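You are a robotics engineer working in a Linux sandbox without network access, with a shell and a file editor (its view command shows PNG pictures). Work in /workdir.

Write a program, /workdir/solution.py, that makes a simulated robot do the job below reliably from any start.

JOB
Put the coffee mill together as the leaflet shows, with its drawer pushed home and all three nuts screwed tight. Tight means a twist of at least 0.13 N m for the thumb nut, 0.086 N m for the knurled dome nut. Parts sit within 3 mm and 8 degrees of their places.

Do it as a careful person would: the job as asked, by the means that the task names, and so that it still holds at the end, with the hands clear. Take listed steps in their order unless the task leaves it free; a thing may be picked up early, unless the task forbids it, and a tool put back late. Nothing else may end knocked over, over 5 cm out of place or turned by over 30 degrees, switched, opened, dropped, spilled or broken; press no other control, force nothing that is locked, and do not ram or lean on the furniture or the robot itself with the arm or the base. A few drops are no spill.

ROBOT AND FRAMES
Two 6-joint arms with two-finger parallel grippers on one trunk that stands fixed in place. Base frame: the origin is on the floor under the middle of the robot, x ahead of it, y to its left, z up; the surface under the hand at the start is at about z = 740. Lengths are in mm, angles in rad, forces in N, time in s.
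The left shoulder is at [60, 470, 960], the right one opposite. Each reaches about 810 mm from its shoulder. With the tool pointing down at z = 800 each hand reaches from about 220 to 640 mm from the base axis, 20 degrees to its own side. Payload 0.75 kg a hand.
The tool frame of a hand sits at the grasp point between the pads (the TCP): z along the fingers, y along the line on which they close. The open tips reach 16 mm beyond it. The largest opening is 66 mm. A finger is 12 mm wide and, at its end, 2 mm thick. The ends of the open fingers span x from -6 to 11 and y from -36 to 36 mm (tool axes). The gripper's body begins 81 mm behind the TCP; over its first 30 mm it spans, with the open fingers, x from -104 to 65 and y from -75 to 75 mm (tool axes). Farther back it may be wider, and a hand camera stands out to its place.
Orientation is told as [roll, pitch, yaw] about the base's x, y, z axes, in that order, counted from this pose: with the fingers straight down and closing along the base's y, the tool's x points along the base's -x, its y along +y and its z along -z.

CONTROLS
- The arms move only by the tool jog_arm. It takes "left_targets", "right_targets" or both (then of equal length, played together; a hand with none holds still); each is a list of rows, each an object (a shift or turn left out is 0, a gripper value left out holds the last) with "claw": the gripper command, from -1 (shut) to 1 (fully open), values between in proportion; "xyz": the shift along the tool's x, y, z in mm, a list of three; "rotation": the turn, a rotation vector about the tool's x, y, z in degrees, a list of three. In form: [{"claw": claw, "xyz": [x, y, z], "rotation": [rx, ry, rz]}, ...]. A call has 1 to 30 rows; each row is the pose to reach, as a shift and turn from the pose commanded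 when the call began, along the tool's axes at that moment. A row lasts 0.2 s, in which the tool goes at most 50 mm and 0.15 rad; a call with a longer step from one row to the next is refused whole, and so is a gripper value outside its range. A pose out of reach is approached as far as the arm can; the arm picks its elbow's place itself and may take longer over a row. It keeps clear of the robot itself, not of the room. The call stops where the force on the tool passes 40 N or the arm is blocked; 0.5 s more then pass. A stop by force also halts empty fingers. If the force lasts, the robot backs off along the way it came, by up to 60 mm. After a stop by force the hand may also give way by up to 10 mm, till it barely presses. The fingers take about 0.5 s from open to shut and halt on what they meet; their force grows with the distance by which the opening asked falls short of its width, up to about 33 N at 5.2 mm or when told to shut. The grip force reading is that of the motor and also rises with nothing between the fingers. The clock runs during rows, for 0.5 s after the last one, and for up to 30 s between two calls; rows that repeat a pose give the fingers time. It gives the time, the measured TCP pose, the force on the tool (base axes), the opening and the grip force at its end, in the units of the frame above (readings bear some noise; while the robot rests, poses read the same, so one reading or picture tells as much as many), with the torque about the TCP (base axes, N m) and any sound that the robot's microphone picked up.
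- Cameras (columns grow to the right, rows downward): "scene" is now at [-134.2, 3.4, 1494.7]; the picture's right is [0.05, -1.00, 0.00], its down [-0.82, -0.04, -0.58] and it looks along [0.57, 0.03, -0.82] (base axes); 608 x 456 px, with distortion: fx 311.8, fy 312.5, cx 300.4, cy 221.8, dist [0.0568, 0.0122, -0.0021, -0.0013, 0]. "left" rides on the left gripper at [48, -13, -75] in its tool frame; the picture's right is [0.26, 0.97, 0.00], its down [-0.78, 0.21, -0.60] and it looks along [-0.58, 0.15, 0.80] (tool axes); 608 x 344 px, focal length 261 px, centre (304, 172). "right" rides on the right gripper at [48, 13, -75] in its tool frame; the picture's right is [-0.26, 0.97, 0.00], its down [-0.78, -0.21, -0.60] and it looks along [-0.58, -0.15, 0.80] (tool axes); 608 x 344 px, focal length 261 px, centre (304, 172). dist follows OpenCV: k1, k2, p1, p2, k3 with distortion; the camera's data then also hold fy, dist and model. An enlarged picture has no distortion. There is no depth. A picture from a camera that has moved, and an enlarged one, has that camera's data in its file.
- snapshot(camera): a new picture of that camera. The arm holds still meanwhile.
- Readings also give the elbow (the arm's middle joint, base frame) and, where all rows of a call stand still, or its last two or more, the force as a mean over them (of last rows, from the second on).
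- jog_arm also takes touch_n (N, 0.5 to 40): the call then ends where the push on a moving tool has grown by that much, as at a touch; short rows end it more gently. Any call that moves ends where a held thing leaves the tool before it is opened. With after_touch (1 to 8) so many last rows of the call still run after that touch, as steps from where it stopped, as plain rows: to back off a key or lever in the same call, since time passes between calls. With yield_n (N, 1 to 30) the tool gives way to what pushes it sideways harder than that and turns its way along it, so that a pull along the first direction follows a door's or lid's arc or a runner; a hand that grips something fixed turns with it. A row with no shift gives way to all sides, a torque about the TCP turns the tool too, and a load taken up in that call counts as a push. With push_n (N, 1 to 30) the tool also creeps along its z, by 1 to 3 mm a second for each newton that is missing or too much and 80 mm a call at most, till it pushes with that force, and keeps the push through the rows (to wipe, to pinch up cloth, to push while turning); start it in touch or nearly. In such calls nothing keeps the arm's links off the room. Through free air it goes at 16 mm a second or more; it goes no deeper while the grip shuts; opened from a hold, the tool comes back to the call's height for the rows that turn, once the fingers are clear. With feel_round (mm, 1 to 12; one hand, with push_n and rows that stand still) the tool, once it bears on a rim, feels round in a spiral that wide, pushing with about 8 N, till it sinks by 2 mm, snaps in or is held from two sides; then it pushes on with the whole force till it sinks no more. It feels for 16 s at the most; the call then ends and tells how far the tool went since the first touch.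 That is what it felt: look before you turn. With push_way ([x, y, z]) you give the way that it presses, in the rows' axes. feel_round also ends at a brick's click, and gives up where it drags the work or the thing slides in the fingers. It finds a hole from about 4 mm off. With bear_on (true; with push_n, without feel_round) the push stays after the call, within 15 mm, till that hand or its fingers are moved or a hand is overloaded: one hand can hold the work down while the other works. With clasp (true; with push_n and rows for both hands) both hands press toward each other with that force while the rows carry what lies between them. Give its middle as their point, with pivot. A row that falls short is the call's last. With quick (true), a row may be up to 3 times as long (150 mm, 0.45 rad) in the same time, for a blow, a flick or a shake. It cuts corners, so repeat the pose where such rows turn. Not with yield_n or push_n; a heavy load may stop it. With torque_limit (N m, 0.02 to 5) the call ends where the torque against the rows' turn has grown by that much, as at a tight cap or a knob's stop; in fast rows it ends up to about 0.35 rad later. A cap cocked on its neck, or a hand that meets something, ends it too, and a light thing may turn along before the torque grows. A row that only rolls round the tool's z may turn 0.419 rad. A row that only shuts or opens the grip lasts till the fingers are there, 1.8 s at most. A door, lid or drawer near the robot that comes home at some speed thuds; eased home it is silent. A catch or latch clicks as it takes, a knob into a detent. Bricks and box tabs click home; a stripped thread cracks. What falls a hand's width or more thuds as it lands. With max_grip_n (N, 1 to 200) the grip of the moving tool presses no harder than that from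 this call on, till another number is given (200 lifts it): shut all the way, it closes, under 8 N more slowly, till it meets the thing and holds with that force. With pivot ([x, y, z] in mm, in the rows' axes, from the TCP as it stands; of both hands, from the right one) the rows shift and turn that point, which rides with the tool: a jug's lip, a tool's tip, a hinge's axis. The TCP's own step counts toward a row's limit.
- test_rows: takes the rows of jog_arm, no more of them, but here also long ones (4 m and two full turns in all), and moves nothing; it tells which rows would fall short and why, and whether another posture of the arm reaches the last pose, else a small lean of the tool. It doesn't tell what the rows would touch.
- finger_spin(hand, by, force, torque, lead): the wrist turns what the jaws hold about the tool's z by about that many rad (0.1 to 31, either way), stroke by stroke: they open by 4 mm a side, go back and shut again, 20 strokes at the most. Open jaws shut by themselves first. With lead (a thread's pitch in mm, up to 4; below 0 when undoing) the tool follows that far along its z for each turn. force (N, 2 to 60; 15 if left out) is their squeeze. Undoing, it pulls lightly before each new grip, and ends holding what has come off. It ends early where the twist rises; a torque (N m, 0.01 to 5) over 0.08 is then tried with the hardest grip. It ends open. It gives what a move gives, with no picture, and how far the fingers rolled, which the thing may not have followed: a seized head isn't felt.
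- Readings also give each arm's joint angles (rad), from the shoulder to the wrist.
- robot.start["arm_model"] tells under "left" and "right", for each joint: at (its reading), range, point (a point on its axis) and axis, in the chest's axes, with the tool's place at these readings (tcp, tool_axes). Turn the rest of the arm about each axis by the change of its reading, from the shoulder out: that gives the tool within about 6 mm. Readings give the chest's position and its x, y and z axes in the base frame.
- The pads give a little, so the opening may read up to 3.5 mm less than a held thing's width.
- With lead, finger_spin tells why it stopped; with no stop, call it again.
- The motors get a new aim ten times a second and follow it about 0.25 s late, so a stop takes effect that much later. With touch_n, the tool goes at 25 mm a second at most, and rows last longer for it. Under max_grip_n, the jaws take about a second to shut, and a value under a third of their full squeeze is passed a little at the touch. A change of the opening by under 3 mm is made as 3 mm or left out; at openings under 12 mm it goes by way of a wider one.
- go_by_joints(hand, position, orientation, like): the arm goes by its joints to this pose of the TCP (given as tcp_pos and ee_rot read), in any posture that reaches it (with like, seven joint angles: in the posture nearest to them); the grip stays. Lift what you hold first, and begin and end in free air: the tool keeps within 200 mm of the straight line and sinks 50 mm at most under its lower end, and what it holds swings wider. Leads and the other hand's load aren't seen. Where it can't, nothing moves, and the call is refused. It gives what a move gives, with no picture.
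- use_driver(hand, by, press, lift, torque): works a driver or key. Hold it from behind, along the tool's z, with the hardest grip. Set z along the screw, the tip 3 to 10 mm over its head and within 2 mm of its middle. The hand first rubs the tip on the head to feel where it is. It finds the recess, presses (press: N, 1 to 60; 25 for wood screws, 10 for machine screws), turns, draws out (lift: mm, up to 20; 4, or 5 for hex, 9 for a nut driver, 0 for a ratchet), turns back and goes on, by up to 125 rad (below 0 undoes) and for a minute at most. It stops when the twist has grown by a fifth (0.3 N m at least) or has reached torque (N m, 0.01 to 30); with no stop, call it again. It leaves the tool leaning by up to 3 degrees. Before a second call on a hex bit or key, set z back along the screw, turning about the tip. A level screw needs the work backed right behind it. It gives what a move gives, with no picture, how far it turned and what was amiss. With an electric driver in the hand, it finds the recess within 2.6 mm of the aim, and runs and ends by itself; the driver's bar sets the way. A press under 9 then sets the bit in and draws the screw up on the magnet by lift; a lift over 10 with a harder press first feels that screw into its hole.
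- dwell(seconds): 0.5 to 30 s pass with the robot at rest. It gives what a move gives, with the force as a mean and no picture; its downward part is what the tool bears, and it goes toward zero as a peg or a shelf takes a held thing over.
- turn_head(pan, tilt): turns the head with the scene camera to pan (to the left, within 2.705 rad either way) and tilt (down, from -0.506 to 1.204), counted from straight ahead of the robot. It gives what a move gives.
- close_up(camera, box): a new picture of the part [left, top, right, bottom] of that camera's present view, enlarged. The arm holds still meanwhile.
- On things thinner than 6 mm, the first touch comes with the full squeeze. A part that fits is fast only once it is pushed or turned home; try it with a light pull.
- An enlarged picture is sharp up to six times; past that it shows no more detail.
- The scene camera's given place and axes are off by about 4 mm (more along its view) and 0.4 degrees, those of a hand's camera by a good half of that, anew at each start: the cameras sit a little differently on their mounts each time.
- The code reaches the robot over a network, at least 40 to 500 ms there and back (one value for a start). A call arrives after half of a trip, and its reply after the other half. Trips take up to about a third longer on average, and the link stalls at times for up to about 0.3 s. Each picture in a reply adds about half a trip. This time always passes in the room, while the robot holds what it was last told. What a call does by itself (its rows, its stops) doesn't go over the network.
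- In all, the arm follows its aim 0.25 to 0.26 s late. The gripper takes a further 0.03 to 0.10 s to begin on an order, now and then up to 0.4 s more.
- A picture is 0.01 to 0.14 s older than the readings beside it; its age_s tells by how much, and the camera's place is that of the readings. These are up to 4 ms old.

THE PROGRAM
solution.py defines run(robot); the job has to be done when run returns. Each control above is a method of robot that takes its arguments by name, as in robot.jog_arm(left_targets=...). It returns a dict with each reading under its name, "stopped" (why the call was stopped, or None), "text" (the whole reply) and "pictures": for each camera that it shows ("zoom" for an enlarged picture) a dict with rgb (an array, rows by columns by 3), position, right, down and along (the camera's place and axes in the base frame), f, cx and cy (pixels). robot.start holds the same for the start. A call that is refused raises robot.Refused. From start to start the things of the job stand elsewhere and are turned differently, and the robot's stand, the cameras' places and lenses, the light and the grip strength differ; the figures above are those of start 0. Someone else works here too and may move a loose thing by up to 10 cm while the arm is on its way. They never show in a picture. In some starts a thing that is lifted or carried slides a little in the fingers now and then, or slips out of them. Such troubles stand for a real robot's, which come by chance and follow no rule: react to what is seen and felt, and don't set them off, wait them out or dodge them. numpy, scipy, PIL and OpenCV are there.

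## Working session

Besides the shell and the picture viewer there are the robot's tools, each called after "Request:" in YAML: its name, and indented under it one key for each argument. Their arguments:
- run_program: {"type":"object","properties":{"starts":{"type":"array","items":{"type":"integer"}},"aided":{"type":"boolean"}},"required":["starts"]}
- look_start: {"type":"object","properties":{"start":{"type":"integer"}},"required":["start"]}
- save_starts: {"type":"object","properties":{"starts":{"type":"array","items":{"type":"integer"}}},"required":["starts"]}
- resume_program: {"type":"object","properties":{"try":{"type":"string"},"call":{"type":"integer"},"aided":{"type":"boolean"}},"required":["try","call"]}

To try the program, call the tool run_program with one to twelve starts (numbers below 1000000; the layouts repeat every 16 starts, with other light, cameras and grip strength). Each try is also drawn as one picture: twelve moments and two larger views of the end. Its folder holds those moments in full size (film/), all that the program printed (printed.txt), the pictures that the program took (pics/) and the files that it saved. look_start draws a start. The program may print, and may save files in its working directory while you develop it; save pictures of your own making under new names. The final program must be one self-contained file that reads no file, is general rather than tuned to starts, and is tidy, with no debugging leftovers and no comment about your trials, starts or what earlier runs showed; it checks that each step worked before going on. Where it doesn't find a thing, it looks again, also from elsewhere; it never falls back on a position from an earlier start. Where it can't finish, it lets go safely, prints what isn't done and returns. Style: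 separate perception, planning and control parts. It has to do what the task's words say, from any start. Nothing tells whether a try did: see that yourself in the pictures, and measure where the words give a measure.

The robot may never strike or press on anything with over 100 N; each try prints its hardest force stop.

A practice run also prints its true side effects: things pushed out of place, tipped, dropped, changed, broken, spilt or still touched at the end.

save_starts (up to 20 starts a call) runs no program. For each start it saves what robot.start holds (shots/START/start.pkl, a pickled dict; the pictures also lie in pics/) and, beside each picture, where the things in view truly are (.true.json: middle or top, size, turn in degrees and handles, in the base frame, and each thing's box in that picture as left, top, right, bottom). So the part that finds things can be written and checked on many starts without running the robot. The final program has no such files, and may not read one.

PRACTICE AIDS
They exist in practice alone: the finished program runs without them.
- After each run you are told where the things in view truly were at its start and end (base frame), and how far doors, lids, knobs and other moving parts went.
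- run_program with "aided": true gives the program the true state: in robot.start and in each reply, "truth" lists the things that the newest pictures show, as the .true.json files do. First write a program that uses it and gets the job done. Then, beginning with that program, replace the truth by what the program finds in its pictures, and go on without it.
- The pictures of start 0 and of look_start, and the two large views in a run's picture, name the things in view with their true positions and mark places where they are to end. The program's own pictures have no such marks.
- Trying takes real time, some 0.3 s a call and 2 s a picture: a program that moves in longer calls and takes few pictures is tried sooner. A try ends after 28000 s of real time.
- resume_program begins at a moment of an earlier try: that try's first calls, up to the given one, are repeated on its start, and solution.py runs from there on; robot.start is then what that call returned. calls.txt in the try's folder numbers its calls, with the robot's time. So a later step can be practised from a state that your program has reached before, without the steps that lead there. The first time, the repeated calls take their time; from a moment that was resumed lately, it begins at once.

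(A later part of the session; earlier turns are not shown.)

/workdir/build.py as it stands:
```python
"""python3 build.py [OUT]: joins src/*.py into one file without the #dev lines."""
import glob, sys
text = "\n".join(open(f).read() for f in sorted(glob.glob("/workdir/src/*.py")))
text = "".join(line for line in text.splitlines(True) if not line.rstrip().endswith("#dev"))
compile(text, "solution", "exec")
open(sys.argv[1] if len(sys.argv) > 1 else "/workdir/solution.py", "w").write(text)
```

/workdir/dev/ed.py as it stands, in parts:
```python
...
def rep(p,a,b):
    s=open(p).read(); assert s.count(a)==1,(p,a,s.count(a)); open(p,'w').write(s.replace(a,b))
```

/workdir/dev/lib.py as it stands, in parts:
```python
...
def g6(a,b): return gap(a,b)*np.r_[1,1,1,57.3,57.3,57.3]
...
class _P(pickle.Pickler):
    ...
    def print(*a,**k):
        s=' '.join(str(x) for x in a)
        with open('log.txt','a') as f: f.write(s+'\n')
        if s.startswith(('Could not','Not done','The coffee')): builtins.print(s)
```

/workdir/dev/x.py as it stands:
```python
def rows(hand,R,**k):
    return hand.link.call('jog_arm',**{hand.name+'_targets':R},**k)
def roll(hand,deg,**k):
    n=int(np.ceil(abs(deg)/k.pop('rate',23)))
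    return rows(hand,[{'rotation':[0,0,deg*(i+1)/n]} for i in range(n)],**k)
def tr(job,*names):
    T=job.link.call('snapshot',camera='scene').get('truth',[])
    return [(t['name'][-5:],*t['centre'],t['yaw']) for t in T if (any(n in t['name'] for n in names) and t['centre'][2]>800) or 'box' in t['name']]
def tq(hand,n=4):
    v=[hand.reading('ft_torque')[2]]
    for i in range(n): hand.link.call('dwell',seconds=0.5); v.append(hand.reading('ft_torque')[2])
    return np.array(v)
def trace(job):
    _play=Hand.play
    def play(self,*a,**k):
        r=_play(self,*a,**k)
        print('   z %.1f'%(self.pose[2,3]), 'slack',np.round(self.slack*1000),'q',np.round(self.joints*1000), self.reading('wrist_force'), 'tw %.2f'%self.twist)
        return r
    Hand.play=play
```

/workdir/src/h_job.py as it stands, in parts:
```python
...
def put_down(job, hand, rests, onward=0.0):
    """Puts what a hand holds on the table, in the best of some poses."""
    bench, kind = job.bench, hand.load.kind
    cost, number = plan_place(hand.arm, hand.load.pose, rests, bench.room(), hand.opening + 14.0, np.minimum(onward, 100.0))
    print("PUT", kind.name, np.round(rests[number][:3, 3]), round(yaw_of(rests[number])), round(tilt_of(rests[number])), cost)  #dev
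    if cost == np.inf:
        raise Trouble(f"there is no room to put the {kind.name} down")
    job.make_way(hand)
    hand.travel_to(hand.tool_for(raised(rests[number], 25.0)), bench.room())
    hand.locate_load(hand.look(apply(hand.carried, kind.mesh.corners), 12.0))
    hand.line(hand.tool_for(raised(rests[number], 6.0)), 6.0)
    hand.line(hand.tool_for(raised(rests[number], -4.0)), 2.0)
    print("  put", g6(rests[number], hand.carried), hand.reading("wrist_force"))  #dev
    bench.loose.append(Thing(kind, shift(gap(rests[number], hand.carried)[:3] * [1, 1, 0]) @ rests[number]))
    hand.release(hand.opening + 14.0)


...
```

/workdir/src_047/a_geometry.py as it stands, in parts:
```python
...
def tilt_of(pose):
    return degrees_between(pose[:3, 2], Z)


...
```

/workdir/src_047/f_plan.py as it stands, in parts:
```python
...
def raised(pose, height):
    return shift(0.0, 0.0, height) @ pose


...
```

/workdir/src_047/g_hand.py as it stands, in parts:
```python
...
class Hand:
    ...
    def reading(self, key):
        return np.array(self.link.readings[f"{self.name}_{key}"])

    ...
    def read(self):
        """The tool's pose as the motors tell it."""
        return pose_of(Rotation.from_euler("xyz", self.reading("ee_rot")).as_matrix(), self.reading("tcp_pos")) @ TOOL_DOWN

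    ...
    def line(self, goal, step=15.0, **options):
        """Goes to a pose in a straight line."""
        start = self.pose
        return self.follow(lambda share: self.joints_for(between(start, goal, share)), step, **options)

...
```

```bash
cd /workdir && python3 - <<'E'
exec(open('dev/ed.py').read())
rep('src/h_job.py','''    print("  put", g6(rests[number], hand.carried), hand.reading("wrist_force"))  #dev
''','''    if 50 < tilt_of(rests[number]) < 130:
        hand.line(raised(hand.pose, 0.7))
    print("  put", g6(rests[number], hand.carried), hand.reading("wrist_force"))  #dev
''')
rep('src/h_job.py','''"""Puts what a hand holds on the table, in the best of some poses."""''','''"""Puts what a hand holds on the table, in the best of some poses. What could roll is eased before the fingers open."""''')
E
cat dev/ed.py; rm -rf src_053; cp -r src src_053; python3 build.py; wc solution.py; python3 -m pyflakes solution.py 2>&1 | head; awk 'length>140' solution.py | wc -l; sed -n 1,330p solution.py
```

```text
def sub(p, a, b, new):
    s=open(p).read(); i=s.index(a); j=len(s) if b is None else s.index(b,i)
    open(p,'w').write(s[:i]+new+s[j:])
def rep(p,a,b):
    s=open(p).read(); assert s.count(a)==1,(p,a,s.count(a)); open(p,'w').write(s.replace(a,b))
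  2350  14078 117301 solution.py
python3.13: No module named pyflakes
1
from functools import cached_property, lru_cache
from itertools import product

import cv2
import numpy as np
from scipy.spatial import ConvexHull, cKDTree
from scipy.spatial.transform import Rotation

# =============================================================================
# Geometry. Lengths are in mm; a pose is a 4 x 4 matrix.
# =============================================================================

X, Y, Z = np.eye(3)
ORIGIN = np.zeros(3)
TOOL_DOWN = np.diag([-1.0, 1.0, -1.0, 1.0])


def unit(v):
    v = np.asarray(v, float)
    return v / np.maximum(np.linalg.norm(v, axis=-1, keepdims=True), 1e-12)


def length(v):
    return float(np.linalg.norm(v))


def pose_of(axes, origin):
    pose = np.eye(4)
    pose[:3, :3], pose[:3, 3] = axes, origin
    return pose


def shift(x, y=None, z=None):
    return pose_of(np.eye(3), x if y is None else (x, y, z))


def spin(rotvec, about=(0.0, 0.0, 0.0)):
    """A turn by a rotation vector (rad) about a point."""
    axes = Rotation.from_rotvec(rotvec).as_matrix()
    return pose_of(axes, np.asarray(about) - axes @ about)


def turn(axis, degrees, about=(0.0, 0.0, 0.0)):
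    return spin(unit(axis) * np.radians(degrees), about)


def inverse(pose):
    return pose_of(pose[:3, :3].T, -pose[:3, :3].T @ pose[:3, 3])


def apply(pose, points):
    return np.asarray(points, float) @ pose[:3, :3].T + pose[:3, 3]


def rotvec_of(pose):
    return Rotation.from_matrix(pose[:3, :3]).as_rotvec()


def gap(start, end):
    """Shift and rotation vector, in base axes, that lead from one pose to another."""
    return np.r_[end[:3, 3] - start[:3, 3], rotvec_of(end @ inverse(start))]


def moved(pose, step):
    """The pose after a step as gap() gives it."""
    return shift(step[:3]) @ spin(step[3:], pose[:3, 3]) @ pose


def between(start, end, share):
    return moved(start, gap(start, end) * share)


def degrees_between(a, b):
    return float(np.degrees(np.arccos(np.clip(unit(a) @ unit(b), -1.0, 1.0))))


def wrap(degrees, period=360.0):
    return (degrees + period / 2) % period - period / 2


def heading(v):
    return float(np.degrees(np.arctan2(v[1], v[0])))


def yaw_of(pose):
    return float(np.degrees(np.arctan2(pose[1, 0] - pose[0, 1], pose[0, 0] + pose[1, 1])))


def tilt_of(pose):
    return degrees_between(pose[:3, 2], Z)


def upright(x, y, z, yaw=0.0):
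    return shift(x, y, z) @ turn(Z, yaw)


def cross_matrix(v):
    return np.array([[0.0, -v[2], v[1]], [v[2], 0.0, -v[0]], [-v[1], v[0], 0.0]])


class Mesh:
    """A body made of flat four-sided faces, joined from lofts."""

    CREASE = np.cos(np.radians(33.0))

    def __init__(self, *lofts):
        corners, faces, edges, sides = [], [], [], []
        first_corner = first_face = 0
        for rings in lofts:
            count, n = rings.shape[:2]
            ring, k = np.meshgrid(np.arange(count - 1), np.arange(n), indexing="ij")
            low, low_next = ring * n + k, ring * n + (k + 1) % n
            faces.append(np.stack([low, low_next, low_next + n, low + n], -1).reshape(-1, 4) + first_corner)
            along = np.stack([low, low + n], -1), np.stack([ring * n + (k - 1) % n, low], -1)
            around = np.stack([low, low_next], -1), np.stack([(ring - 1) % (count - 1) * n + k, low], -1)
            for ends, neighbours in (along, around):
                edges.append(ends.reshape(-1, 2) + first_corner)
                sides.append(neighbours.reshape(-1, 2) + first_face)
            corners.append(rings.reshape(-1, 3))
            first_corner += count * n
            first_face += (count - 1) * n
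        self.corners = np.concatenate(corners)
        self.faces = self.corners[np.concatenate(faces)]
        self.normals = unit(np.cross(self.faces[:, 2] - self.faces[:, 0], self.faces[:, 3] - self.faces[:, 1]))
        self.offsets = np.einsum("ij,ij->i", self.normals, self.faces.mean(1))
        self.edges, self.sides = np.concatenate(edges), np.concatenate(sides)
        self.real = np.linalg.norm(np.diff(self.corners[self.edges], axis=1)[:, 0], axis=1) > 0.05
        self.crease = np.einsum("ij,ij->i", *self.normals[self.sides.T]) < self.CREASE
        self.middle = (self.corners.min(0) + self.corners.max(0)) / 2
        self.radius = float(np.linalg.norm(self.corners - self.middle, axis=1).max())

    @cached_property
    def skin(self):
        """Points all over the surface, some 4 mm apart."""
        points = []
        for a, b, c, d in self.faces:
            u = np.linspace(0, 1, 2 + int(max(length(b - a), length(c - d)) / 4))[:, None, None]
            v = np.linspace(0, 1, 2 + int(max(length(d - a), length(c - b)) / 4))[:, None]
            points.append(((a + (b - a) * u) * (1 - v) + (d + (c - d) * u) * v).reshape(-1, 3))
        points = np.concatenate(points)
        return points[np.unique(np.round(points / 2.5), axis=0, return_index=True)[1]]

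    def outline(self, eye):
        """The numbers of the edges that show as lines from a point, if nothing is in front."""
        one, other = (self.normals @ eye > self.offsets)[self.sides.T]
        return np.flatnonzero(self.real & ((one != other) | (self.crease & one)))

    def hides(self, eye, points, slack=0.4):
        """Which of the points lie behind this body, seen from a point."""
        hidden = np.zeros(len(points), bool)
        rays = points - eye
        reach = np.linalg.norm(rays, axis=1)
        rays = rays / reach[:, None]
        centre = self.middle - eye
        near = np.flatnonzero(centre @ centre - (rays @ centre) ** 2 < self.radius ** 2)
        front = self.normals @ eye > self.offsets
        if len(near) == 0 or not front.any():
            return hidden
        faces = self.faces[front] - eye
        walls = np.cross(faces, np.roll(faces, -1, 1)).astype(np.float32)
        close = rays[near].astype(np.float32)
        inside = close @ walls[:, 0].T <= 0
        for k in (1, 2, 3):
            inside &= close @ walls[:, k].T <= 0
        ray, face = np.nonzero(inside)
        normals = self.normals[front][face]
        facing = np.minimum(np.einsum("ij,ij->i", normals, rays[near[ray]]), -1e-9)
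        depth = (self.offsets[front][face] - normals @ eye) / facing
        hidden[near[ray[(depth > 0) & (depth < reach[near[ray]] - slack)]]] = True
        return hidden


def circle(radius, z, n=24, phase=0.0):
    angles = np.radians(phase) + np.arange(n) * 2 * np.pi / n
    return np.stack([radius * np.cos(angles), radius * np.sin(angles), np.full(n, z)], 1)


def polygon(across, sides, z, angles, phase=0.0):
    """Points at these angles on a regular polygon that has a flat facing the angle phase."""
    off = np.radians(wrap(np.asarray(angles, float) - phase, 360.0 / sides))
    radius = across / 2 / np.cos(off)
    angles = np.radians(angles)
    return np.stack([radius * np.cos(angles), radius * np.sin(angles), np.full(len(angles), z)], 1)


def rectangle(xs, ys, z):
    return np.array([[xs[0], ys[0], z], [xs[1], ys[0], z], [xs[1], ys[1], z], [xs[0], ys[1], z]], float)


def capped(*rings):
    """A loft through rings, listed upwards on the outside, and closed at both ends."""
    ends = [ring.mean(0) + (ring - ring.mean(0)) * 1e-4 for ring in (rings[0], rings[-1])]
    return np.array([ends[0], *rings, ends[1]])


def looped(*rings):
    """A loft through rings, up the outside and down the inside."""
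    return np.array([*rings, rings[0]])


def block(xs, ys, zs):
    return capped(rectangle(xs, ys, zs[0]), rectangle(xs, ys, zs[1]))


def lathe(profile, n=24, hollow=False):
    rings = [circle(radius, z, n) for radius, z in profile]
    return looped(*rings) if hollow else capped(*rings)


# =============================================================================
# Perception: the shapes of the parts, each standing on z = 0 as it does in the mill.
# =============================================================================

TABLE_Z = 740.0
BOARD_Z = 750.0
HERE = np.eye(4)
HEX_CORNERS = np.arange(30.0, 360.0, 60.0)
ROUND = np.arange(0.0, 360.0, 15.0)

LID_Z = 86.0
POCKET_Z = 74.0
STUD_XY = 52.0
STUD_TOP = 102.7


def box_mesh():
    """The drawer's opening faces -y."""
    angles = [30, 45, 90, 135, 150, 210, 225, 270, 315, 330]
    lid = capped(polygon(140, 4, POCKET_Z + 0.6, angles), polygon(140, 4, LID_Z - 0.1, angles),
                 polygon(45.9, 6, LID_Z, angles), polygon(45.9, 6, POCKET_Z + 0.7, angles))
    walls = [block((-60, -29.2), (-60, 60), (9.5, 42.5)), block((29.2, 60), (-60, 60), (9.5, 42.5)),
             block((-29.2, 29.2), (30, 60), (9.5, 42.5)), block((-60, 60), (-60, 60), (42.5, POCKET_Z - 2))]
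    stud = lathe([(2.8, LID_Z), (2.8, STUD_TOP - 1), (1.8, STUD_TOP)], 16)
    floor = POCKET_Z + 0.7
    washer = lathe([(16.1, floor), (16.1, floor + 0.1), (6.9, floor + 0.1), (6.9, floor)], hollow=True)
    bore = lathe([(4.6, floor), (4.6, floor + 0.1), (4.4, floor + 0.1), (4.4, floor)], hollow=True)
    return Mesh(lid, block((-70, 70), (-70, 70), (0, 9.2)), *walls, washer, bore,
                block((-25, 25), (-60.3, -60), (54.2, 66)),
                *(stud + [side * STUD_XY, side * STUD_XY, 0] for side in (1, -1)))


def drawer_mesh():
    """The knob points to -y."""
    outside, inside = ((-28, 28), (-31.6, 57)), ((-24.2, 24.2), (-32.1, 53.2))
    tray = capped(rectangle(*outside, 0), rectangle(*outside, 30.5), rectangle(*inside, 30.5), rectangle(*inside, 3.9))
    knob = lathe([(5, 0), (5, 4.9), (7.9, 4.9), (7.9, 16.1), (5, 19)], 20)
    return Mesh(tray, block((-29, 29), (-38, -31.6), (0.8, 38.2)), apply(shift(0, -38, 19.9) @ turn(X, 90), knob))


def ring_mesh():
    return Mesh(looped(polygon(44, 6, 0, ROUND), polygon(44, 6, 24, ROUND), circle(16, 24), circle(16, 0)))


def spindle_mesh():
    return Mesh(lathe([(3, 0), (4, 1), (4, 14), (12.6, 14), (12.6, 19.5), (7.8, 36), (5, 36), (5, 85)]),
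                capped(polygon(7.2, 6, 85, HEX_CORNERS), polygon(7.2, 6, 96.7, HEX_CORNERS)),
                lathe([(2.4, 96.7), (2.4, 106.7), (1.6, 107.5)], 16))


def hopper_mesh():
    """The ears lie along x, the bridge along y."""
    lofts = [lathe([(33.1, 0), (33.1, 11.9), (31.1, 11.9), (42, 41.8), (38.9, 41.8), (28, 11.9), (28, 0)], 32, True),
             lathe([(11.05, 40.8), (11.05, 51.9), (7.5, 51.9), (5.65, 49.6), (5.65, 40.8)], hollow=True)]
    ear = lathe([(11.05, 0), (11.05, 3.6), (4.7, 3.6), (3.9, 2.8), (3.9, 0)], 20, True) + X * STUD_XY * 2 ** 0.5
    for side in (HERE, turn(Z, 180)):
        for loft in (ear, block((32, 64.5), (-8, 8), (0, 3.1)), block((-5.9, 5.9), (9.5, 41.7), (42.4, 50.2))):
            lofts.append(apply(side, loft))
    return Mesh(*lofts)


def crank_mesh():
    """The hub is on the z axis, the knob towards x."""
    hub = looped(circle(10, 0), circle(10, 12), polygon(7.8, 6, 12, ROUND), polygon(7.8, 6, 0, ROUND))
    knob = lathe([(7.5, 4.5), (11.2, 11), (12.1, 30.1), (8, 36)]) + X * 80
    return Mesh(hub, block((8.4, 85.5), (-5.45, 5.45), (0, 4.5)), knob)


def thumb_nut_mesh():
    return Mesh(lathe([(9.9, 0), (9.9, 16), (4.2, 16), (3.3, 15.1), (3.3, 0.9), (4.2, 0)], hollow=True))


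def dome_nut_mesh():
    dome = [(10.9 * np.cos(angle), 12.95 + 8.7 * np.sin(angle)) for angle in np.radians(np.arange(0, 81, 16))]
    return Mesh(lathe([(11, 0), (11, 12.95), *dome]))


def finger_lofts(opening, root):
    """Both fingers in the tool frame, from their tips back to z = root."""
    def section(z):
        back = (16.0 - z) / 50
        inner = opening / 2 + 0.2 + 4.76 * back
        return rectangle((-1.33 - 17.7 * back, 8.67 + 9.8 * back), (inner, inner + 1.4 + 16.4 * back), z)

    finger = capped(section(root), section(16.0))
    return [finger, (finger * [1, -1, 1])[:, ::-1]]


def finger_lines(opening):
    """The fingers' ends with the notches in their faces: lines that are fixed to the hand."""
    def section(z):
        back, inner = (-1.82 - z) / 50, opening / 2 + 0.2 + 4.76 * (16.0 - z) / 50
        return rectangle((2.41 - 17.7 * back, 2.41 + 10.0 * back), (inner - 0.01, inner), z)

    notch = capped(section(-42.0), section(-1.83))
    return Mesh(*finger_lofts(opening, -42.0), notch, (notch * [1, -1, 1])[:, ::-1])


def finger_screen(opening):
    """A little more than all that the fingers hide from the hand's camera."""
    inner = opening / 2
    blade = capped(rectangle((-34, 26), (inner + 7.6, inner + 34), -72), rectangle((-21.5, 20), (inner + 4.7, inner + 26), -38),
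                   rectangle((-1.8, 9.2), (inner - 0.2, inner + 2.2), 16.5))
    knuckle = capped(rectangle((-32, 36), (inner + 9, inner + 40), -72), rectangle((-28, 36), (inner + 9, inner + 36), -54),
                     rectangle((-21.5, 20), (inner + 9, inner + 26), -38))
    return Mesh(*(side for loft in (blade, knuckle) for side in (loft, (loft * [1, -1, 1])[:, ::-1])))


BOX, DRAWER, RING, SPINDLE = box_mesh(), drawer_mesh(), ring_mesh(), spindle_mesh()
HOPPER, CRANK, THUMB_NUT, DOME_NUT = hopper_mesh(), crank_mesh(), thumb_nut_mesh(), dome_nut_mesh()
CUP = Mesh(lathe([(16, 0), (16, 14), (4.5, 14), (4.5, 0)], hollow=True))


# =============================================================================
# Perception: fitting the shapes to the edges in pictures.
# =============================================================================


class View:
    """A picture without distortion, with its camera's pose."""
```

```bash
cd /workdir && awk 'length>140 {print FILENAME": "FNR": "$0}' solution.py; cp solution.py solution_053.py
```

```text
solution.py: 1397:     return [upright(*spot, TABLE_Z, yaw) @ stance.centred(kind.mesh) for spot in spots for stance in kind.stances for yaw in range(0, 360, 15)]
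```

Request:
run_program:
  starts: [73,74,75,76,77,78,79,80,81,82,83,84]

```text
start 73: the program ran to its end; ended at 1305 s after 787 calls; force stops 0; side effects: none; picture: runs/053_start73/film.png
truly, at the start (base frame, mm): coffee mill box middle [525.0, -40.0, 791.0], turned 17.0 degrees; mill drawer middle [457.0, 220.0, 769.0], turned 3.0 degrees; ring burr middle [574.0, 216.0, 762.0], turned -49.0 degrees; burr spindle middle [625.0, 133.0, 804.0], turned -86.0 degrees; mill hopper middle [605.0, -255.0, 776.0], turned -90.0 degrees; mill crank middle [464.0, -284.0, 768.0], turned -36.0 degrees; thumb nut middle [536.0, -186.0, 758.0], turned -124.0 degrees; thumb nut middle [478.0, -168.0, 758.0], turned 136.0 degrees; knurled dome nut middle [379.0, -297.0, 750.0], turned -12.0 degrees; hopper board middle [545.0, -255.0, 745.0], turned -90.0 degrees; burr board middle [552.0, 173.0, 752.0], turned -86.0 degrees
truly, at the end (base frame, mm): coffee mill box middle [300.0, -74.0, 791.0], turned 180.0 degrees; mill drawer middle [300.0, -45.0, 769.0], turned -179.0 degrees; ring burr middle [300.0, -74.0, 827.0], turned 0.0 degrees; burr spindle middle [300.0, -73.0, 855.0], turned -77.0 degrees; mill hopper middle [300.0, -73.0, 853.0], turned -135.0 degrees; mill crank middle [257.0, -71.0, 903.0], turned 178.0 degrees; thumb nut middle [352.0, -22.0, 839.0], turned 156.0 degrees; thumb nut middle [248.0, -126.0, 839.0], turned -93.0 degrees; knurled dome nut middle [299.0, -72.0, 908.0], turned 20.0 degrees
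The coffee mill is put together.

start 74: the program ran to its end; ended at 1376 s after 842 calls; force stops 0; side effects: none; picture: runs/053_start74/film.png
truly, at the start (base frame, mm): coffee mill box middle [500.0, -48.0, 791.0], turned -84.0 degrees; mill drawer middle [572.0, 105.0, 769.0], turned -174.0 degrees; ring burr middle [431.0, 248.0, 759.0], turned -111.0 degrees; burr spindle middle [629.0, 126.0, 804.0], turned -88.0 degrees; mill hopper middle [635.0, -346.0, 776.0], turned 139.0 degrees; mill crank middle [440.0, -290.0, 768.0], turned 94.0 degrees; thumb nut middle [520.0, -195.0, 758.0], turned 90.0 degrees; thumb nut middle [520.0, -255.0, 758.0], turned 90.0 degrees; knurled dome nut middle [460.0, -373.0, 750.0], turned 100.0 degrees; burr board middle [558.0, 168.0, 752.0], turned -88.0 degrees; hopper board middle [545.0, -255.0, 745.0], turned -90.0 degrees
truly, at the end (base frame, mm): coffee mill box middle [298.0, -83.0, 791.0], turned 179.0 degrees; mill drawer middle [299.0, -54.0, 769.0], turned 179.0 degrees; ring burr middle [298.0, -83.0, 827.0], turned -61.0 degrees; burr spindle middle [297.0, -83.0, 855.0], turned -76.0 degrees; mill hopper middle [298.0, -83.0, 853.0], turned 44.0 degrees; mill crank middle [255.0, -81.0, 903.0], turned 178.0 degrees; thumb nut middle [245.0, -134.0, 839.0], turned -51.0 degrees; thumb nut middle [351.0, -32.0, 839.0], turned 115.0 degrees; knurled dome nut middle [297.0, -82.0, 908.0], turned 114.0 degrees
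Could not put in the drawer: the box is not where it was.
The coffee mill is put together.

start 75: the program ran to its end; ended at 1282 s after 837 calls; force stops 0; side effects: none; picture: runs/053_start75/film.png
truly, at the start (base frame, mm): coffee mill box middle [566.0, 5.0, 791.0], turned 82.0 degrees; mill drawer middle [432.0, 261.0, 769.0], turned -48.0 degrees; ring burr middle [567.0, 301.0, 760.0], turned -86.0 degrees; burr spindle middle [626.0, 151.0, 804.0], turned -91.0 degrees; mill hopper middle [605.0, -205.0, 776.0], turned -90.0 degrees; mill crank middle [408.0, -300.0, 765.0], turned 55.0 degrees; thumb nut middle [534.0, -148.0, 758.0], turned 108.0 degrees; thumb nut middle [600.0, -331.0, 748.0], turned 16.0 degrees; knurled dome nut middle [546.0, -337.0, 750.0], turned 88.0 degrees; burr board middle [557.0, 198.0, 752.0], turned -91.0 degrees; hopper board middle [545.0, -205.0, 745.0], turned -90.0 degrees
truly, at the end (base frame, mm): coffee mill box middle [289.0, -77.0, 791.0], turned 179.0 degrees; mill drawer middle [290.0, -48.0, 769.0], turned 179.0 degrees; ring burr middle [289.0, -77.0, 827.0], turned -121.0 degrees; burr spindle middle [289.0, -76.0, 855.0], turned -76.0 degrees; mill hopper middle [289.0, -76.0, 853.0], turned -136.0 degrees; mill crank middle [246.0, -75.0, 903.0], turned 178.0 degrees; thumb nut middle [236.0, -128.0, 839.0], turned -14.0 degrees; thumb nut middle [342.0, -26.0, 839.0], turned -45.0 degrees; knurled dome nut middle [288.0, -76.0, 908.0], turned -89.0 degrees
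Could not bring the box within reach: the box is not where it was.
Could not put on the first thumb nut: the thumb nut is not where it was.
The coffee mill is put together.

start 76: the program ran to its end; ended at 1300 s after 800 calls; force stops 0; side effects: none; picture: runs/053_start76/film.png
truly, at the start (base frame, mm): coffee mill box middle [493.0, -76.0, 791.0], turned -106.0 degrees; mill drawer middle [521.0, 239.0, 769.0], turned 69.0 degrees; ring burr middle [630.0, 223.0, 762.0], turned 157.0 degrees; burr spindle middle [641.0, 93.0, 804.0], turned -90.0 degrees; mill hopper middle [620.0, -355.0, 776.0], turned 3.0 degrees; mill crank middle [460.0, -306.0, 768.0], turned -90.0 degrees; thumb nut middle [480.0, -231.0, 758.0], turned -88.0 degrees; thumb nut middle [527.0, -236.0, 758.0], turned 116.0 degrees; knurled dome nut middle [377.0, -333.0, 750.0], turned 105.0 degrees; hopper board middle [545.0, -305.0, 745.0], turned -90.0 degrees; burr board middle [571.0, 138.0, 752.0], turned -90.0 degrees
truly, at the end (base frame, mm): coffee mill box middle [292.0, -76.0, 791.0], turned -178.0 degrees; mill drawer middle [290.0, -47.0, 769.0], turned -178.0 degrees; ring burr middle [291.0, -75.0, 827.0], turned 122.0 degrees; burr spindle middle [291.0, -75.0, 855.0], turned -75.0 degrees; mill hopper middle [291.0, -76.0, 853.0], turned -132.0 degrees; mill crank middle [248.0, -77.0, 903.0], turned -178.0 degrees; thumb nut middle [242.0, -129.0, 839.0], turned -70.0 degrees; thumb nut middle [342.0, -22.0, 839.0], turned 134.0 degrees; knurled dome nut middle [290.0, -76.0, 908.0], turned 172.0 degrees
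truly, parts that move: light switch rocker turns from -7 (shut) to 7 (open) degrees: -7 at the start, -7 to -7 on the way, -7 at the end
The coffee mill is put together.

start 77: the program ran to its end; ended at 1375 s after 919 calls; force stops 0; side effects: none; picture: runs/053_start77/film.png
truly, at the start (base frame, mm): coffee mill box middle [439.0, 14.0, 791.0], turned -64.0 degrees; mill drawer middle [590.0, 280.0, 769.0], turned 63.0 degrees; ring burr middle [446.0, 158.0, 762.0], turned 74.0 degrees; burr spindle middle [615.0, 180.0, 804.0], turned -90.0 degrees; mill hopper middle [605.0, -205.0, 776.0], turned -90.0 degrees; mill crank middle [390.0, -278.0, 764.0], turned -1.0 degrees; thumb nut middle [460.0, -139.0, 758.0], turned -5.0 degrees; thumb nut middle [520.0, -205.0, 758.0], turned 90.0 degrees; knurled dome nut middle [475.0, -255.0, 760.0], turned 70.0 degrees; burr board middle [545.0, 225.0, 752.0], turned -90.0 degrees; hopper board middle [545.0, -205.0, 745.0], turned -90.0 degrees
truly, at the end (base frame, mm): coffee mill box middle [302.0, -88.0, 791.0], turned -176.0 degrees; mill drawer middle [300.0, -59.0, 769.0], turned -176.0 degrees; ring burr middle [302.0, -88.0, 827.0], turned -56.0 degrees; burr spindle middle [302.0, -87.0, 855.0], turned -73.0 degrees; mill hopper middle [302.0, -87.0, 853.0], turned -131.0 degrees; mill crank middle [260.0, -88.0, 903.0], turned -178.0 degrees; thumb nut middle [254.0, -143.0, 839.0], turned 142.0 degrees; thumb nut middle [351.0, -33.0, 839.0], turned 113.0 degrees; knurled dome nut middle [301.0, -87.0, 908.0], turned 18.0 degrees
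The coffee mill is put together.

start 78: the program ran to its end; ended at 400 s after 250 calls; force stops 3, the hardest at 44 N; side effects: none; picture: runs/053_start78/film.png
truly, at the start (base frame, mm): coffee mill box middle [480.0, 1.0, 791.0], turned 100.0 degrees; mill drawer middle [493.0, 314.0, 769.0], turned -112.0 degrees; ring burr middle [623.0, 293.0, 762.0], turned 159.0 degrees; burr spindle middle [620.0, 186.0, 804.0], turned -82.0 degrees; mill hopper middle [605.0, -205.0, 776.0], turned -90.0 degrees; mill crank middle [561.0, -326.0, 758.0], turned 179.0 degrees; thumb nut middle [432.0, -131.0, 758.0], turned 68.0 degrees; thumb nut middle [512.0, -189.0, 758.0], turned 23.0 degrees; knurled dome nut middle [414.0, -312.0, 750.0], turned -75.0 degrees; hopper board middle [545.0, -205.0, 745.0], turned -90.0 degrees; burr board middle [544.0, 220.0, 752.0], turned -82.0 degrees
truly, at the end (base frame, mm): coffee mill box middle [295.0, -71.0, 791.0], turned -178.0 degrees; mill drawer middle [294.0, -42.0, 769.0], turned -178.0 degrees; ring burr middle [294.0, -71.0, 827.0], turned 62.0 degrees; burr spindle middle [333.0, -8.0, 834.0], turned 18.0 degrees; mill hopper middle [605.0, -205.0, 776.0], turned -90.0 degrees; mill crank middle [561.0, -326.0, 758.0], turned 179.0 degrees; thumb nut middle [432.0, -131.0, 758.0], turned 68.0 degrees; thumb nut middle [512.0, -189.0, 758.0], turned 23.0 degrees; knurled dome nut middle [414.0, -312.0, 750.0], turned -75.0 degrees
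Could not put in the spindle: the spindle has slipped out of the fingers.
Could not put in the spindle: the spindle is not seen in its place.
Could not put in the spindle: no hand can take the spindle.
Could not put in the spindle: no hand can take the spindle.
Could not put in the spindle: no hand can take the spindle.
Not done: put in the spindle, put on the hopper, put on the first thumb nut, tighten the first thumb nut, put on the second thumb nut, tighten the second thumb nut, put on the crank, put on the dome nut, tighten the dome nut, turn the crank as the leaflet shows, see that the drawer is still home.

start 79: the program ran to its end; ended at 1153 s after 757 calls; force stops 0; side effects: none; picture: runs/053_start79/film.png
truly, at the start (base frame, mm): coffee mill box middle [521.0, -46.0, 791.0], turned -81.0 degrees; mill drawer middle [498.0, 248.0, 769.0], turned 162.0 degrees; ring burr middle [405.0, 142.0, 758.0], turned 163.0 degrees; burr spindle middle [611.0, 117.0, 804.0], turned -95.0 degrees; mill hopper middle [605.0, -255.0, 776.0], turned -90.0 degrees; mill crank middle [460.0, -256.0, 768.0], turned -90.0 degrees; thumb nut middle [525.0, -167.0, 758.0], turned 162.0 degrees; thumb nut middle [533.0, -216.0, 758.0], turned 41.0 degrees; knurled dome nut middle [485.0, -381.0, 750.0], turned 93.0 degrees; hopper board middle [545.0, -255.0, 745.0], turned -90.0 degrees; burr board middle [545.0, 168.0, 752.0], turned -95.0 degrees
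truly, at the end (base frame, mm): coffee mill box middle [291.0, -69.0, 791.0], turned -171.0 degrees; mill drawer middle [286.0, -40.0, 769.0], turned -172.0 degrees; ring burr middle [290.0, -69.0, 827.0], turned -111.0 degrees; burr spindle middle [291.0, -69.0, 855.0], turned -126.0 degrees; mill hopper middle [291.0, -69.0, 853.0], turned -126.0 degrees; mill crank middle [249.0, -75.0, 903.0], turned -172.0 degrees; thumb nut middle [247.0, -128.0, 839.0], turned -19.0 degrees; thumb nut middle [335.0, -10.0, 839.0], turned 34.0 degrees; knurled dome nut middle [290.0, -69.0, 908.0], turned -35.0 degrees
The coffee mill is put together.

start 80: the program ran to its end; ended at 1338 s after 809 calls; force stops 1, the hardest at 40 N; side effects: none; picture: runs/053_start80/film.png
truly, at the start (base frame, mm): coffee mill box middle [440.0, 120.0, 791.0], turned -164.0 degrees; mill drawer middle [534.0, 431.0, 768.0], turned 68.0 degrees; ring burr middle [410.0, 258.0, 759.0], turned 86.0 degrees; burr spindle middle [613.0, 280.0, 804.0], turned -93.0 degrees; mill hopper middle [613.0, -136.0, 776.0], turned 80.0 degrees; mill crank middle [460.0, -106.0, 768.0], turned -90.0 degrees; thumb nut middle [428.0, -28.0, 758.0], turned -35.0 degrees; thumb nut middle [525.0, -39.0, 758.0], turned -108.0 degrees; knurled dome nut middle [492.0, -208.0, 760.0], turned 148.0 degrees; hopper board middle [545.0, -105.0, 745.0], turned -90.0 degrees; burr board middle [545.0, 328.0, 752.0], turned -93.0 degrees
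truly, at the end (base frame, mm): coffee mill box middle [306.0, -82.0, 791.0], turned -179.0 degrees; mill drawer middle [305.0, -53.0, 769.0], turned -179.0 degrees; ring burr middle [305.0, -82.0, 827.0], turned -119.0 degrees; burr spindle middle [305.0, -81.0, 855.0], turned -75.0 degrees; mill hopper middle [306.0, -82.0, 853.0], turned -134.0 degrees; mill crank middle [263.0, -82.0, 904.0], turned -180.0 degrees; thumb nut middle [255.0, -135.0, 839.0], turned 19.0 degrees; thumb nut middle [357.0, -29.0, 839.0], turned -125.0 degrees; knurled dome nut middle [305.0, -81.0, 908.0], turned 30.0 degrees
Could not put in the drawer: the drawer is not between the fingers.
The coffee mill is put together.

start 81: the program ran to its end; ended at 1362 s after 822 calls; force stops 0; side effects: none; picture: runs/053_start81/film.png
truly, at the start (base frame, mm): coffee mill box middle [585.0, 14.0, 791.0], turned 80.0 degrees; mill drawer middle [500.0, 296.0, 769.0], turned 143.0 degrees; ring burr middle [492.0, 176.0, 762.0], turned -5.0 degrees; burr spindle middle [667.0, 184.0, 804.0], turned -90.0 degrees; mill hopper middle [655.0, -205.0, 776.0], turned -90.0 degrees; mill crank middle [423.0, -264.0, 758.0], turned 24.0 degrees; thumb nut middle [553.0, -165.0, 758.0], turned -104.0 degrees; thumb nut middle [494.0, -156.0, 758.0], turned 69.0 degrees; knurled dome nut middle [576.0, -355.0, 750.0], turned -166.0 degrees; hopper board middle [595.0, -205.0, 745.0], turned -90.0 degrees; burr board middle [597.0, 229.0, 752.0], turned -90.0 degrees
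truly, at the end (base frame, mm): coffee mill box middle [290.0, -82.0, 791.0], turned 175.0 degrees; mill drawer middle [292.0, -52.0, 769.0], turned 175.0 degrees; ring burr middle [289.0, -81.0, 827.0], turned 54.0 degrees; burr spindle middle [289.0, -81.0, 855.0], turned -78.0 degrees; mill hopper middle [289.0, -81.0, 853.0], turned -140.0 degrees; mill crank middle [247.0, -76.0, 903.0], turned 174.0 degrees; thumb nut middle [346.0, -35.0, 839.0], turned -29.0 degrees; thumb nut middle [233.0, -129.0, 839.0], turned -91.0 degrees; knurled dome nut middle [288.0, -80.0, 908.0], turned 108.0 degrees
Could not put on the second thumb nut: the thumb nut is not where it was.
The coffee mill is put together.

start 82: the program ran to its end; ended at 1256 s after 685 calls; force stops 0; side effects: none; picture: runs/053_start82/film.png
truly, at the start (base frame, mm): coffee mill box middle [460.0, 105.0, 791.0], turned 0.0 degrees; mill drawer middle [437.0, 384.0, 769.0], turned 115.0 degrees; ring burr middle [507.0, 274.0, 762.0], turned 12.0 degrees; burr spindle middle [614.0, 284.0, 804.0], turned -94.0 degrees; mill hopper middle [605.0, -105.0, 776.0], turned -90.0 degrees; mill crank middle [383.0, -143.0, 758.0], turned 39.0 degrees; thumb nut middle [468.0, -72.0, 758.0], turned 45.0 degrees; thumb nut middle [520.0, -105.0, 758.0], turned 90.0 degrees; knurled dome nut middle [436.0, -226.0, 750.0], turned 101.0 degrees; burr board middle [548.0, 334.0, 752.0], turned -94.0 degrees; hopper board middle [545.0, -105.0, 745.0], turned -90.0 degrees
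truly, at the end (base frame, mm): coffee mill box middle [308.0, -29.0, 791.0], turned -175.0 degrees; mill drawer middle [305.0, 0.0, 769.0], turned -175.0 degrees; ring burr middle [308.0, -29.0, 827.0], turned -55.0 degrees; burr spindle middle [307.0, -29.0, 855.0], turned -125.0 degrees; mill hopper middle [307.0, -29.0, 853.0], turned 50.0 degrees; mill crank middle [288.0, 11.0, 899.0], turned 115.0 degrees; thumb nut middle [261.0, -86.0, 839.0], turned -158.0 degrees; thumb nut middle [355.0, 27.0, 839.0], turned -149.0 degrees; knurled dome nut middle [436.0, -226.0, 750.0], turned 101.0 degrees; burr board middle [547.0, 334.0, 752.0], turned -94.0 degrees
Could not put on the second thumb nut: the thumb nut is not where it was.
Could not put on the crank: the crank is not seen in its place.
Could not put on the crank: no hand can take the crank.
Could not put on the crank: the crank is not between the fingers.
Could not put on the crank: the crank is not where it was.
Could not put on the crank: the crank is not between the fingers.
Not done: put on the crank, put on the dome nut, tighten the dome nut, turn the crank as the leaflet shows, see that the drawer is still home.

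start 83: the program ran to its end; ended at 1281 s after 814 calls; force stops 0; side effects: none; picture: runs/053_start83/film.png
truly, at the start (base frame, mm): coffee mill box middle [525.0, 70.0, 791.0], turned -107.0 degrees; mill drawer middle [575.0, 379.0, 768.0], turned -166.0 degrees; ring burr middle [483.0, 277.0, 762.0], turned 82.0 degrees; burr spindle middle [627.0, 228.0, 804.0], turned -91.0 degrees; mill hopper middle [605.0, -155.0, 776.0], turned -90.0 degrees; mill crank middle [451.0, -287.0, 764.0], turned 133.0 degrees; thumb nut middle [567.0, -283.0, 748.0], turned -25.0 degrees; thumb nut middle [492.0, -134.0, 758.0], turned 150.0 degrees; knurled dome nut middle [473.0, -180.0, 760.0], turned 147.0 degrees; hopper board middle [545.0, -155.0, 745.0], turned -90.0 degrees
truly, at the end (base frame, mm): coffee mill box middle [303.0, -85.0, 791.0], turned 176.0 degrees; mill drawer middle [305.0, -56.0, 769.0], turned 176.0 degrees; ring burr middle [303.0, -84.0, 827.0], turned -64.0 degrees; burr spindle middle [303.0, -85.0, 855.0], turned -81.0 degrees; mill hopper middle [303.0, -85.0, 853.0], turned -139.0 degrees; mill crank middle [260.0, -81.0, 903.0], turned 175.0 degrees; thumb nut middle [359.0, -37.0, 839.0], turned -104.0 degrees; thumb nut middle [248.0, -133.0, 839.0], turned 112.0 degrees; knurled dome nut middle [301.0, -84.0, 908.0], turned -51.0 degrees
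The coffee mill is put together.

start 84: the program ran to its end; ended at 1392 s after 789 calls; force stops 0; side effects: none; picture: runs/053_start84/film.png
truly, at the start (base frame, mm): coffee mill box middle [525.0, 17.0, 791.0], turned -79.0 degrees; mill drawer middle [474.0, 335.0, 767.0], turned -109.0 degrees; ring burr middle [447.0, 147.0, 762.0], turned 16.0 degrees; burr spindle middle [620.0, 181.0, 804.0], turned -89.0 degrees; mill hopper middle [621.0, -198.0, 776.0], turned -89.0 degrees; mill crank middle [433.0, -246.0, 768.0], turned -46.0 degrees; thumb nut middle [442.0, -136.0, 758.0], turned -4.0 degrees; thumb nut middle [533.0, -209.0, 758.0], turned -153.0 degrees; knurled dome nut middle [445.0, -335.0, 750.0], turned -177.0 degrees; burr board middle [549.0, 224.0, 752.0], turned -89.0 degrees; hopper board middle [561.0, -199.0, 745.0], turned -89.0 degrees
truly, at the end (base frame, mm): coffee mill box middle [294.0, -86.0, 791.0], turned -180.0 degrees; mill drawer middle [293.0, -57.0, 769.0], turned -179.0 degrees; ring burr middle [293.0, -86.0, 827.0], turned -120.0 degrees; burr spindle middle [293.0, -85.0, 855.0], turned -76.0 degrees; mill hopper middle [293.0, -85.0, 853.0], turned -134.0 degrees; mill crank middle [251.0, -85.0, 904.0], turned 180.0 degrees; thumb nut middle [242.0, -138.0, 839.0], turned 108.0 degrees; thumb nut middle [345.0, -34.0, 839.0], turned 126.0 degrees; knurled dome nut middle [292.0, -85.0, 908.0], turned -171.0 degrees
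The coffee mill is put together.
```

```bash
cd /workdir; ls runs/053_start78 runs/053_start78/pics | head -150; tail -90 runs/053_start78/calls.txt | cut -c1-220
```

```text
runs/053_start78:
calls.txt
film
film.png
pics
printed.txt
solution.py

runs/053_start78/pics:
000_left.json
000_left.png
000_right.json
000_right.png
000_scene.json
000_scene.png
001_zoom.json
001_zoom.png
002_zoom.json
002_zoom.png
007_scene.json
007_scene.png
008_zoom.json
008_zoom.png
009_zoom.json
009_zoom.png
010_zoom.json
010_zoom.png
011_zoom.json
011_zoom.png
012_zoom.json
012_zoom.png
013_zoom.json
013_zoom.png
016_zoom.json
016_zoom.png
020_zoom.json
020_zoom.png
024_zoom.json
024_zoom.png
026_zoom.json
026_zoom.png
040_zoom.json
040_zoom.png
044_zoom.json
044_zoom.png
046_zoom.json
046_zoom.png
052_zoom.json
052_zoom.png
055_zoom.json
055_zoom.png
058_zoom.json
058_zoom.png
066_zoom.json
066_zoom.png
069_zoom.json
069_zoom.png
075_zoom.json
075_zoom.png
076_zoom.json
076_zoom.png
084_zoom.json
084_zoom.png
086_zoom.json
086_zoom.png
089_zoom.json
089_zoom.png
094_zoom.json
094_zoom.png
099_zoom.json
099_zoom.png
102_zoom.json
102_zoom.png
108_zoom.json
108_zoom.png
112_zoom.json
112_zoom.png
115_zoom.json
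115_zoom.png
117_zoom.json
117_zoom.png
128_zoom.json
128_zoom.png
131_zoom.json
131_zoom.png
134_zoom.json
134_zoom.png
149_zoom.json
149_zoom.png
163_zoom.json
163_zoom.png
170_zoom.json
170_zoom.png
171_zoom.json
171_zoom.png
172_zoom.json
172_zoom.png
173_zoom.json
173_zoom.png
174_zoom.json
174_zoom.png
175_zoom.json
175_zoom.png
178_zoom.json
178_zoom.png
179_zoom.json
179_zoom.png
181_zoom.json
181_zoom.png
182_zoom.json
182_zoom.png
183_zoom.json
183_zoom.png
184_zoom.json
184_zoom.png
185_zoom.json
185_zoom.png
186_zoom.json
186_zoom.png
189_zoom.json
189_zoom.png
191_zoom.json
191_zoom.png
194_zoom.json
194_zoom.png
196_zoom.json
196_zoom.png
199_zoom.json
199_zoom.png
202_zoom.json
202_zoom.png
205_zoom.json
205_zoom.png
209_zoom.json
209_zoom.png
211_zoom.json
211_zoom.png
214_zoom.json
214_zoom.png
215_zoom.json
215_zoom.png
218_zoom.json
218_zoom.png
219_zoom.json
219_zoom.png
220_zoom.json
220_zoom.png
221_zoom.json
221_zoom.png
222_zoom.json
161 234.4 s close_up
162 236.6 s jog_arm
163 236.8 s close_up
164 240.2 s jog_arm
165 243.0 s jog_arm
166 243.2 s close_up
167 246.1 s jog_arm
168 246.2 s close_up
169 249.3 s jog_arm
170 249.5 s close_up
171 253.2 s jog_arm
172 255.5 s jog_arm
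173 255.7 s close_up
174 258.5 s jog_arm
175 260.4 s jog_arm
176 260.6 s close_up
177 262.8 s jog_arm
178 267.1 s jog_arm
179 267.3 s close_up
180 270.9 s jog_arm
181 271.1 s close_up
182 273.3 s jog_arm
183 276.2 s jog_arm
184 276.4 s close_up
185 277.7 s close_up
186 285.0 s jog_arm
187 285.1 s close_up
188 285.4 s close_up
189 285.6 s close_up
190 285.9 s close_up
191 286.1 s close_up
192 286.4 s close_up
193 294.6 s jog_arm
194 294.7 s close_up
195 297.5 s jog_arm
196 297.7 s close_up
197 300.3 s jog_arm
198 300.5 s close_up
199 301.1 s close_up
200 304.7 s jog_arm
201 306.8 s jog_arm
202 307.0 s close_up
203 310.0 s jog_arm
204 311.9 s jog_arm
205 312.1 s close_up
206 314.3 s jog_arm
207 318.8 s jog_arm
208 318.9 s close_up
209 322.7 s jog_arm
210 322.8 s close_up
211 325.0 s jog_arm
212 328.0 s jog_arm
213 328.2 s close_up
214 329.4 s close_up
215 336.7 s jog_arm
216 336.9 s close_up
217 337.1 s close_up
218 337.5 s close_up
219 337.7 s close_up
220 337.9 s close_up
221 338.2 s close_up
222 346.6 s jog_arm
223 346.8 s close_up
224 348.4 s jog_arm
225 348.6 s close_up
226 349.3 s close_up
227 353.0 s jog_arm
228 356.2 s jog_arm
229 356.3 s close_up
230 359.2 s jog_arm
231 359.4 s close_up
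232 360.6 s close_up
233 363.0 s jog_arm
234 363.2 s close_up
235 367.0 s jog_arm
236 369.3 s jog_arm
237 369.5 s close_up
238 372.5 s jog_arm
239 374.4 s jog_arm
240 374.6 s close_up
241 376.8 s jog_arm
242 381.1 s jog_arm
243 381.3 s close_up
244 384.9 s jog_arm
245 385.1 s close_up
246 387.3 s jog_arm
247 390.4 s jog_arm
248 390.6 s close_up
249 392.0 s close_up
250 399.9 s jog_arm
```

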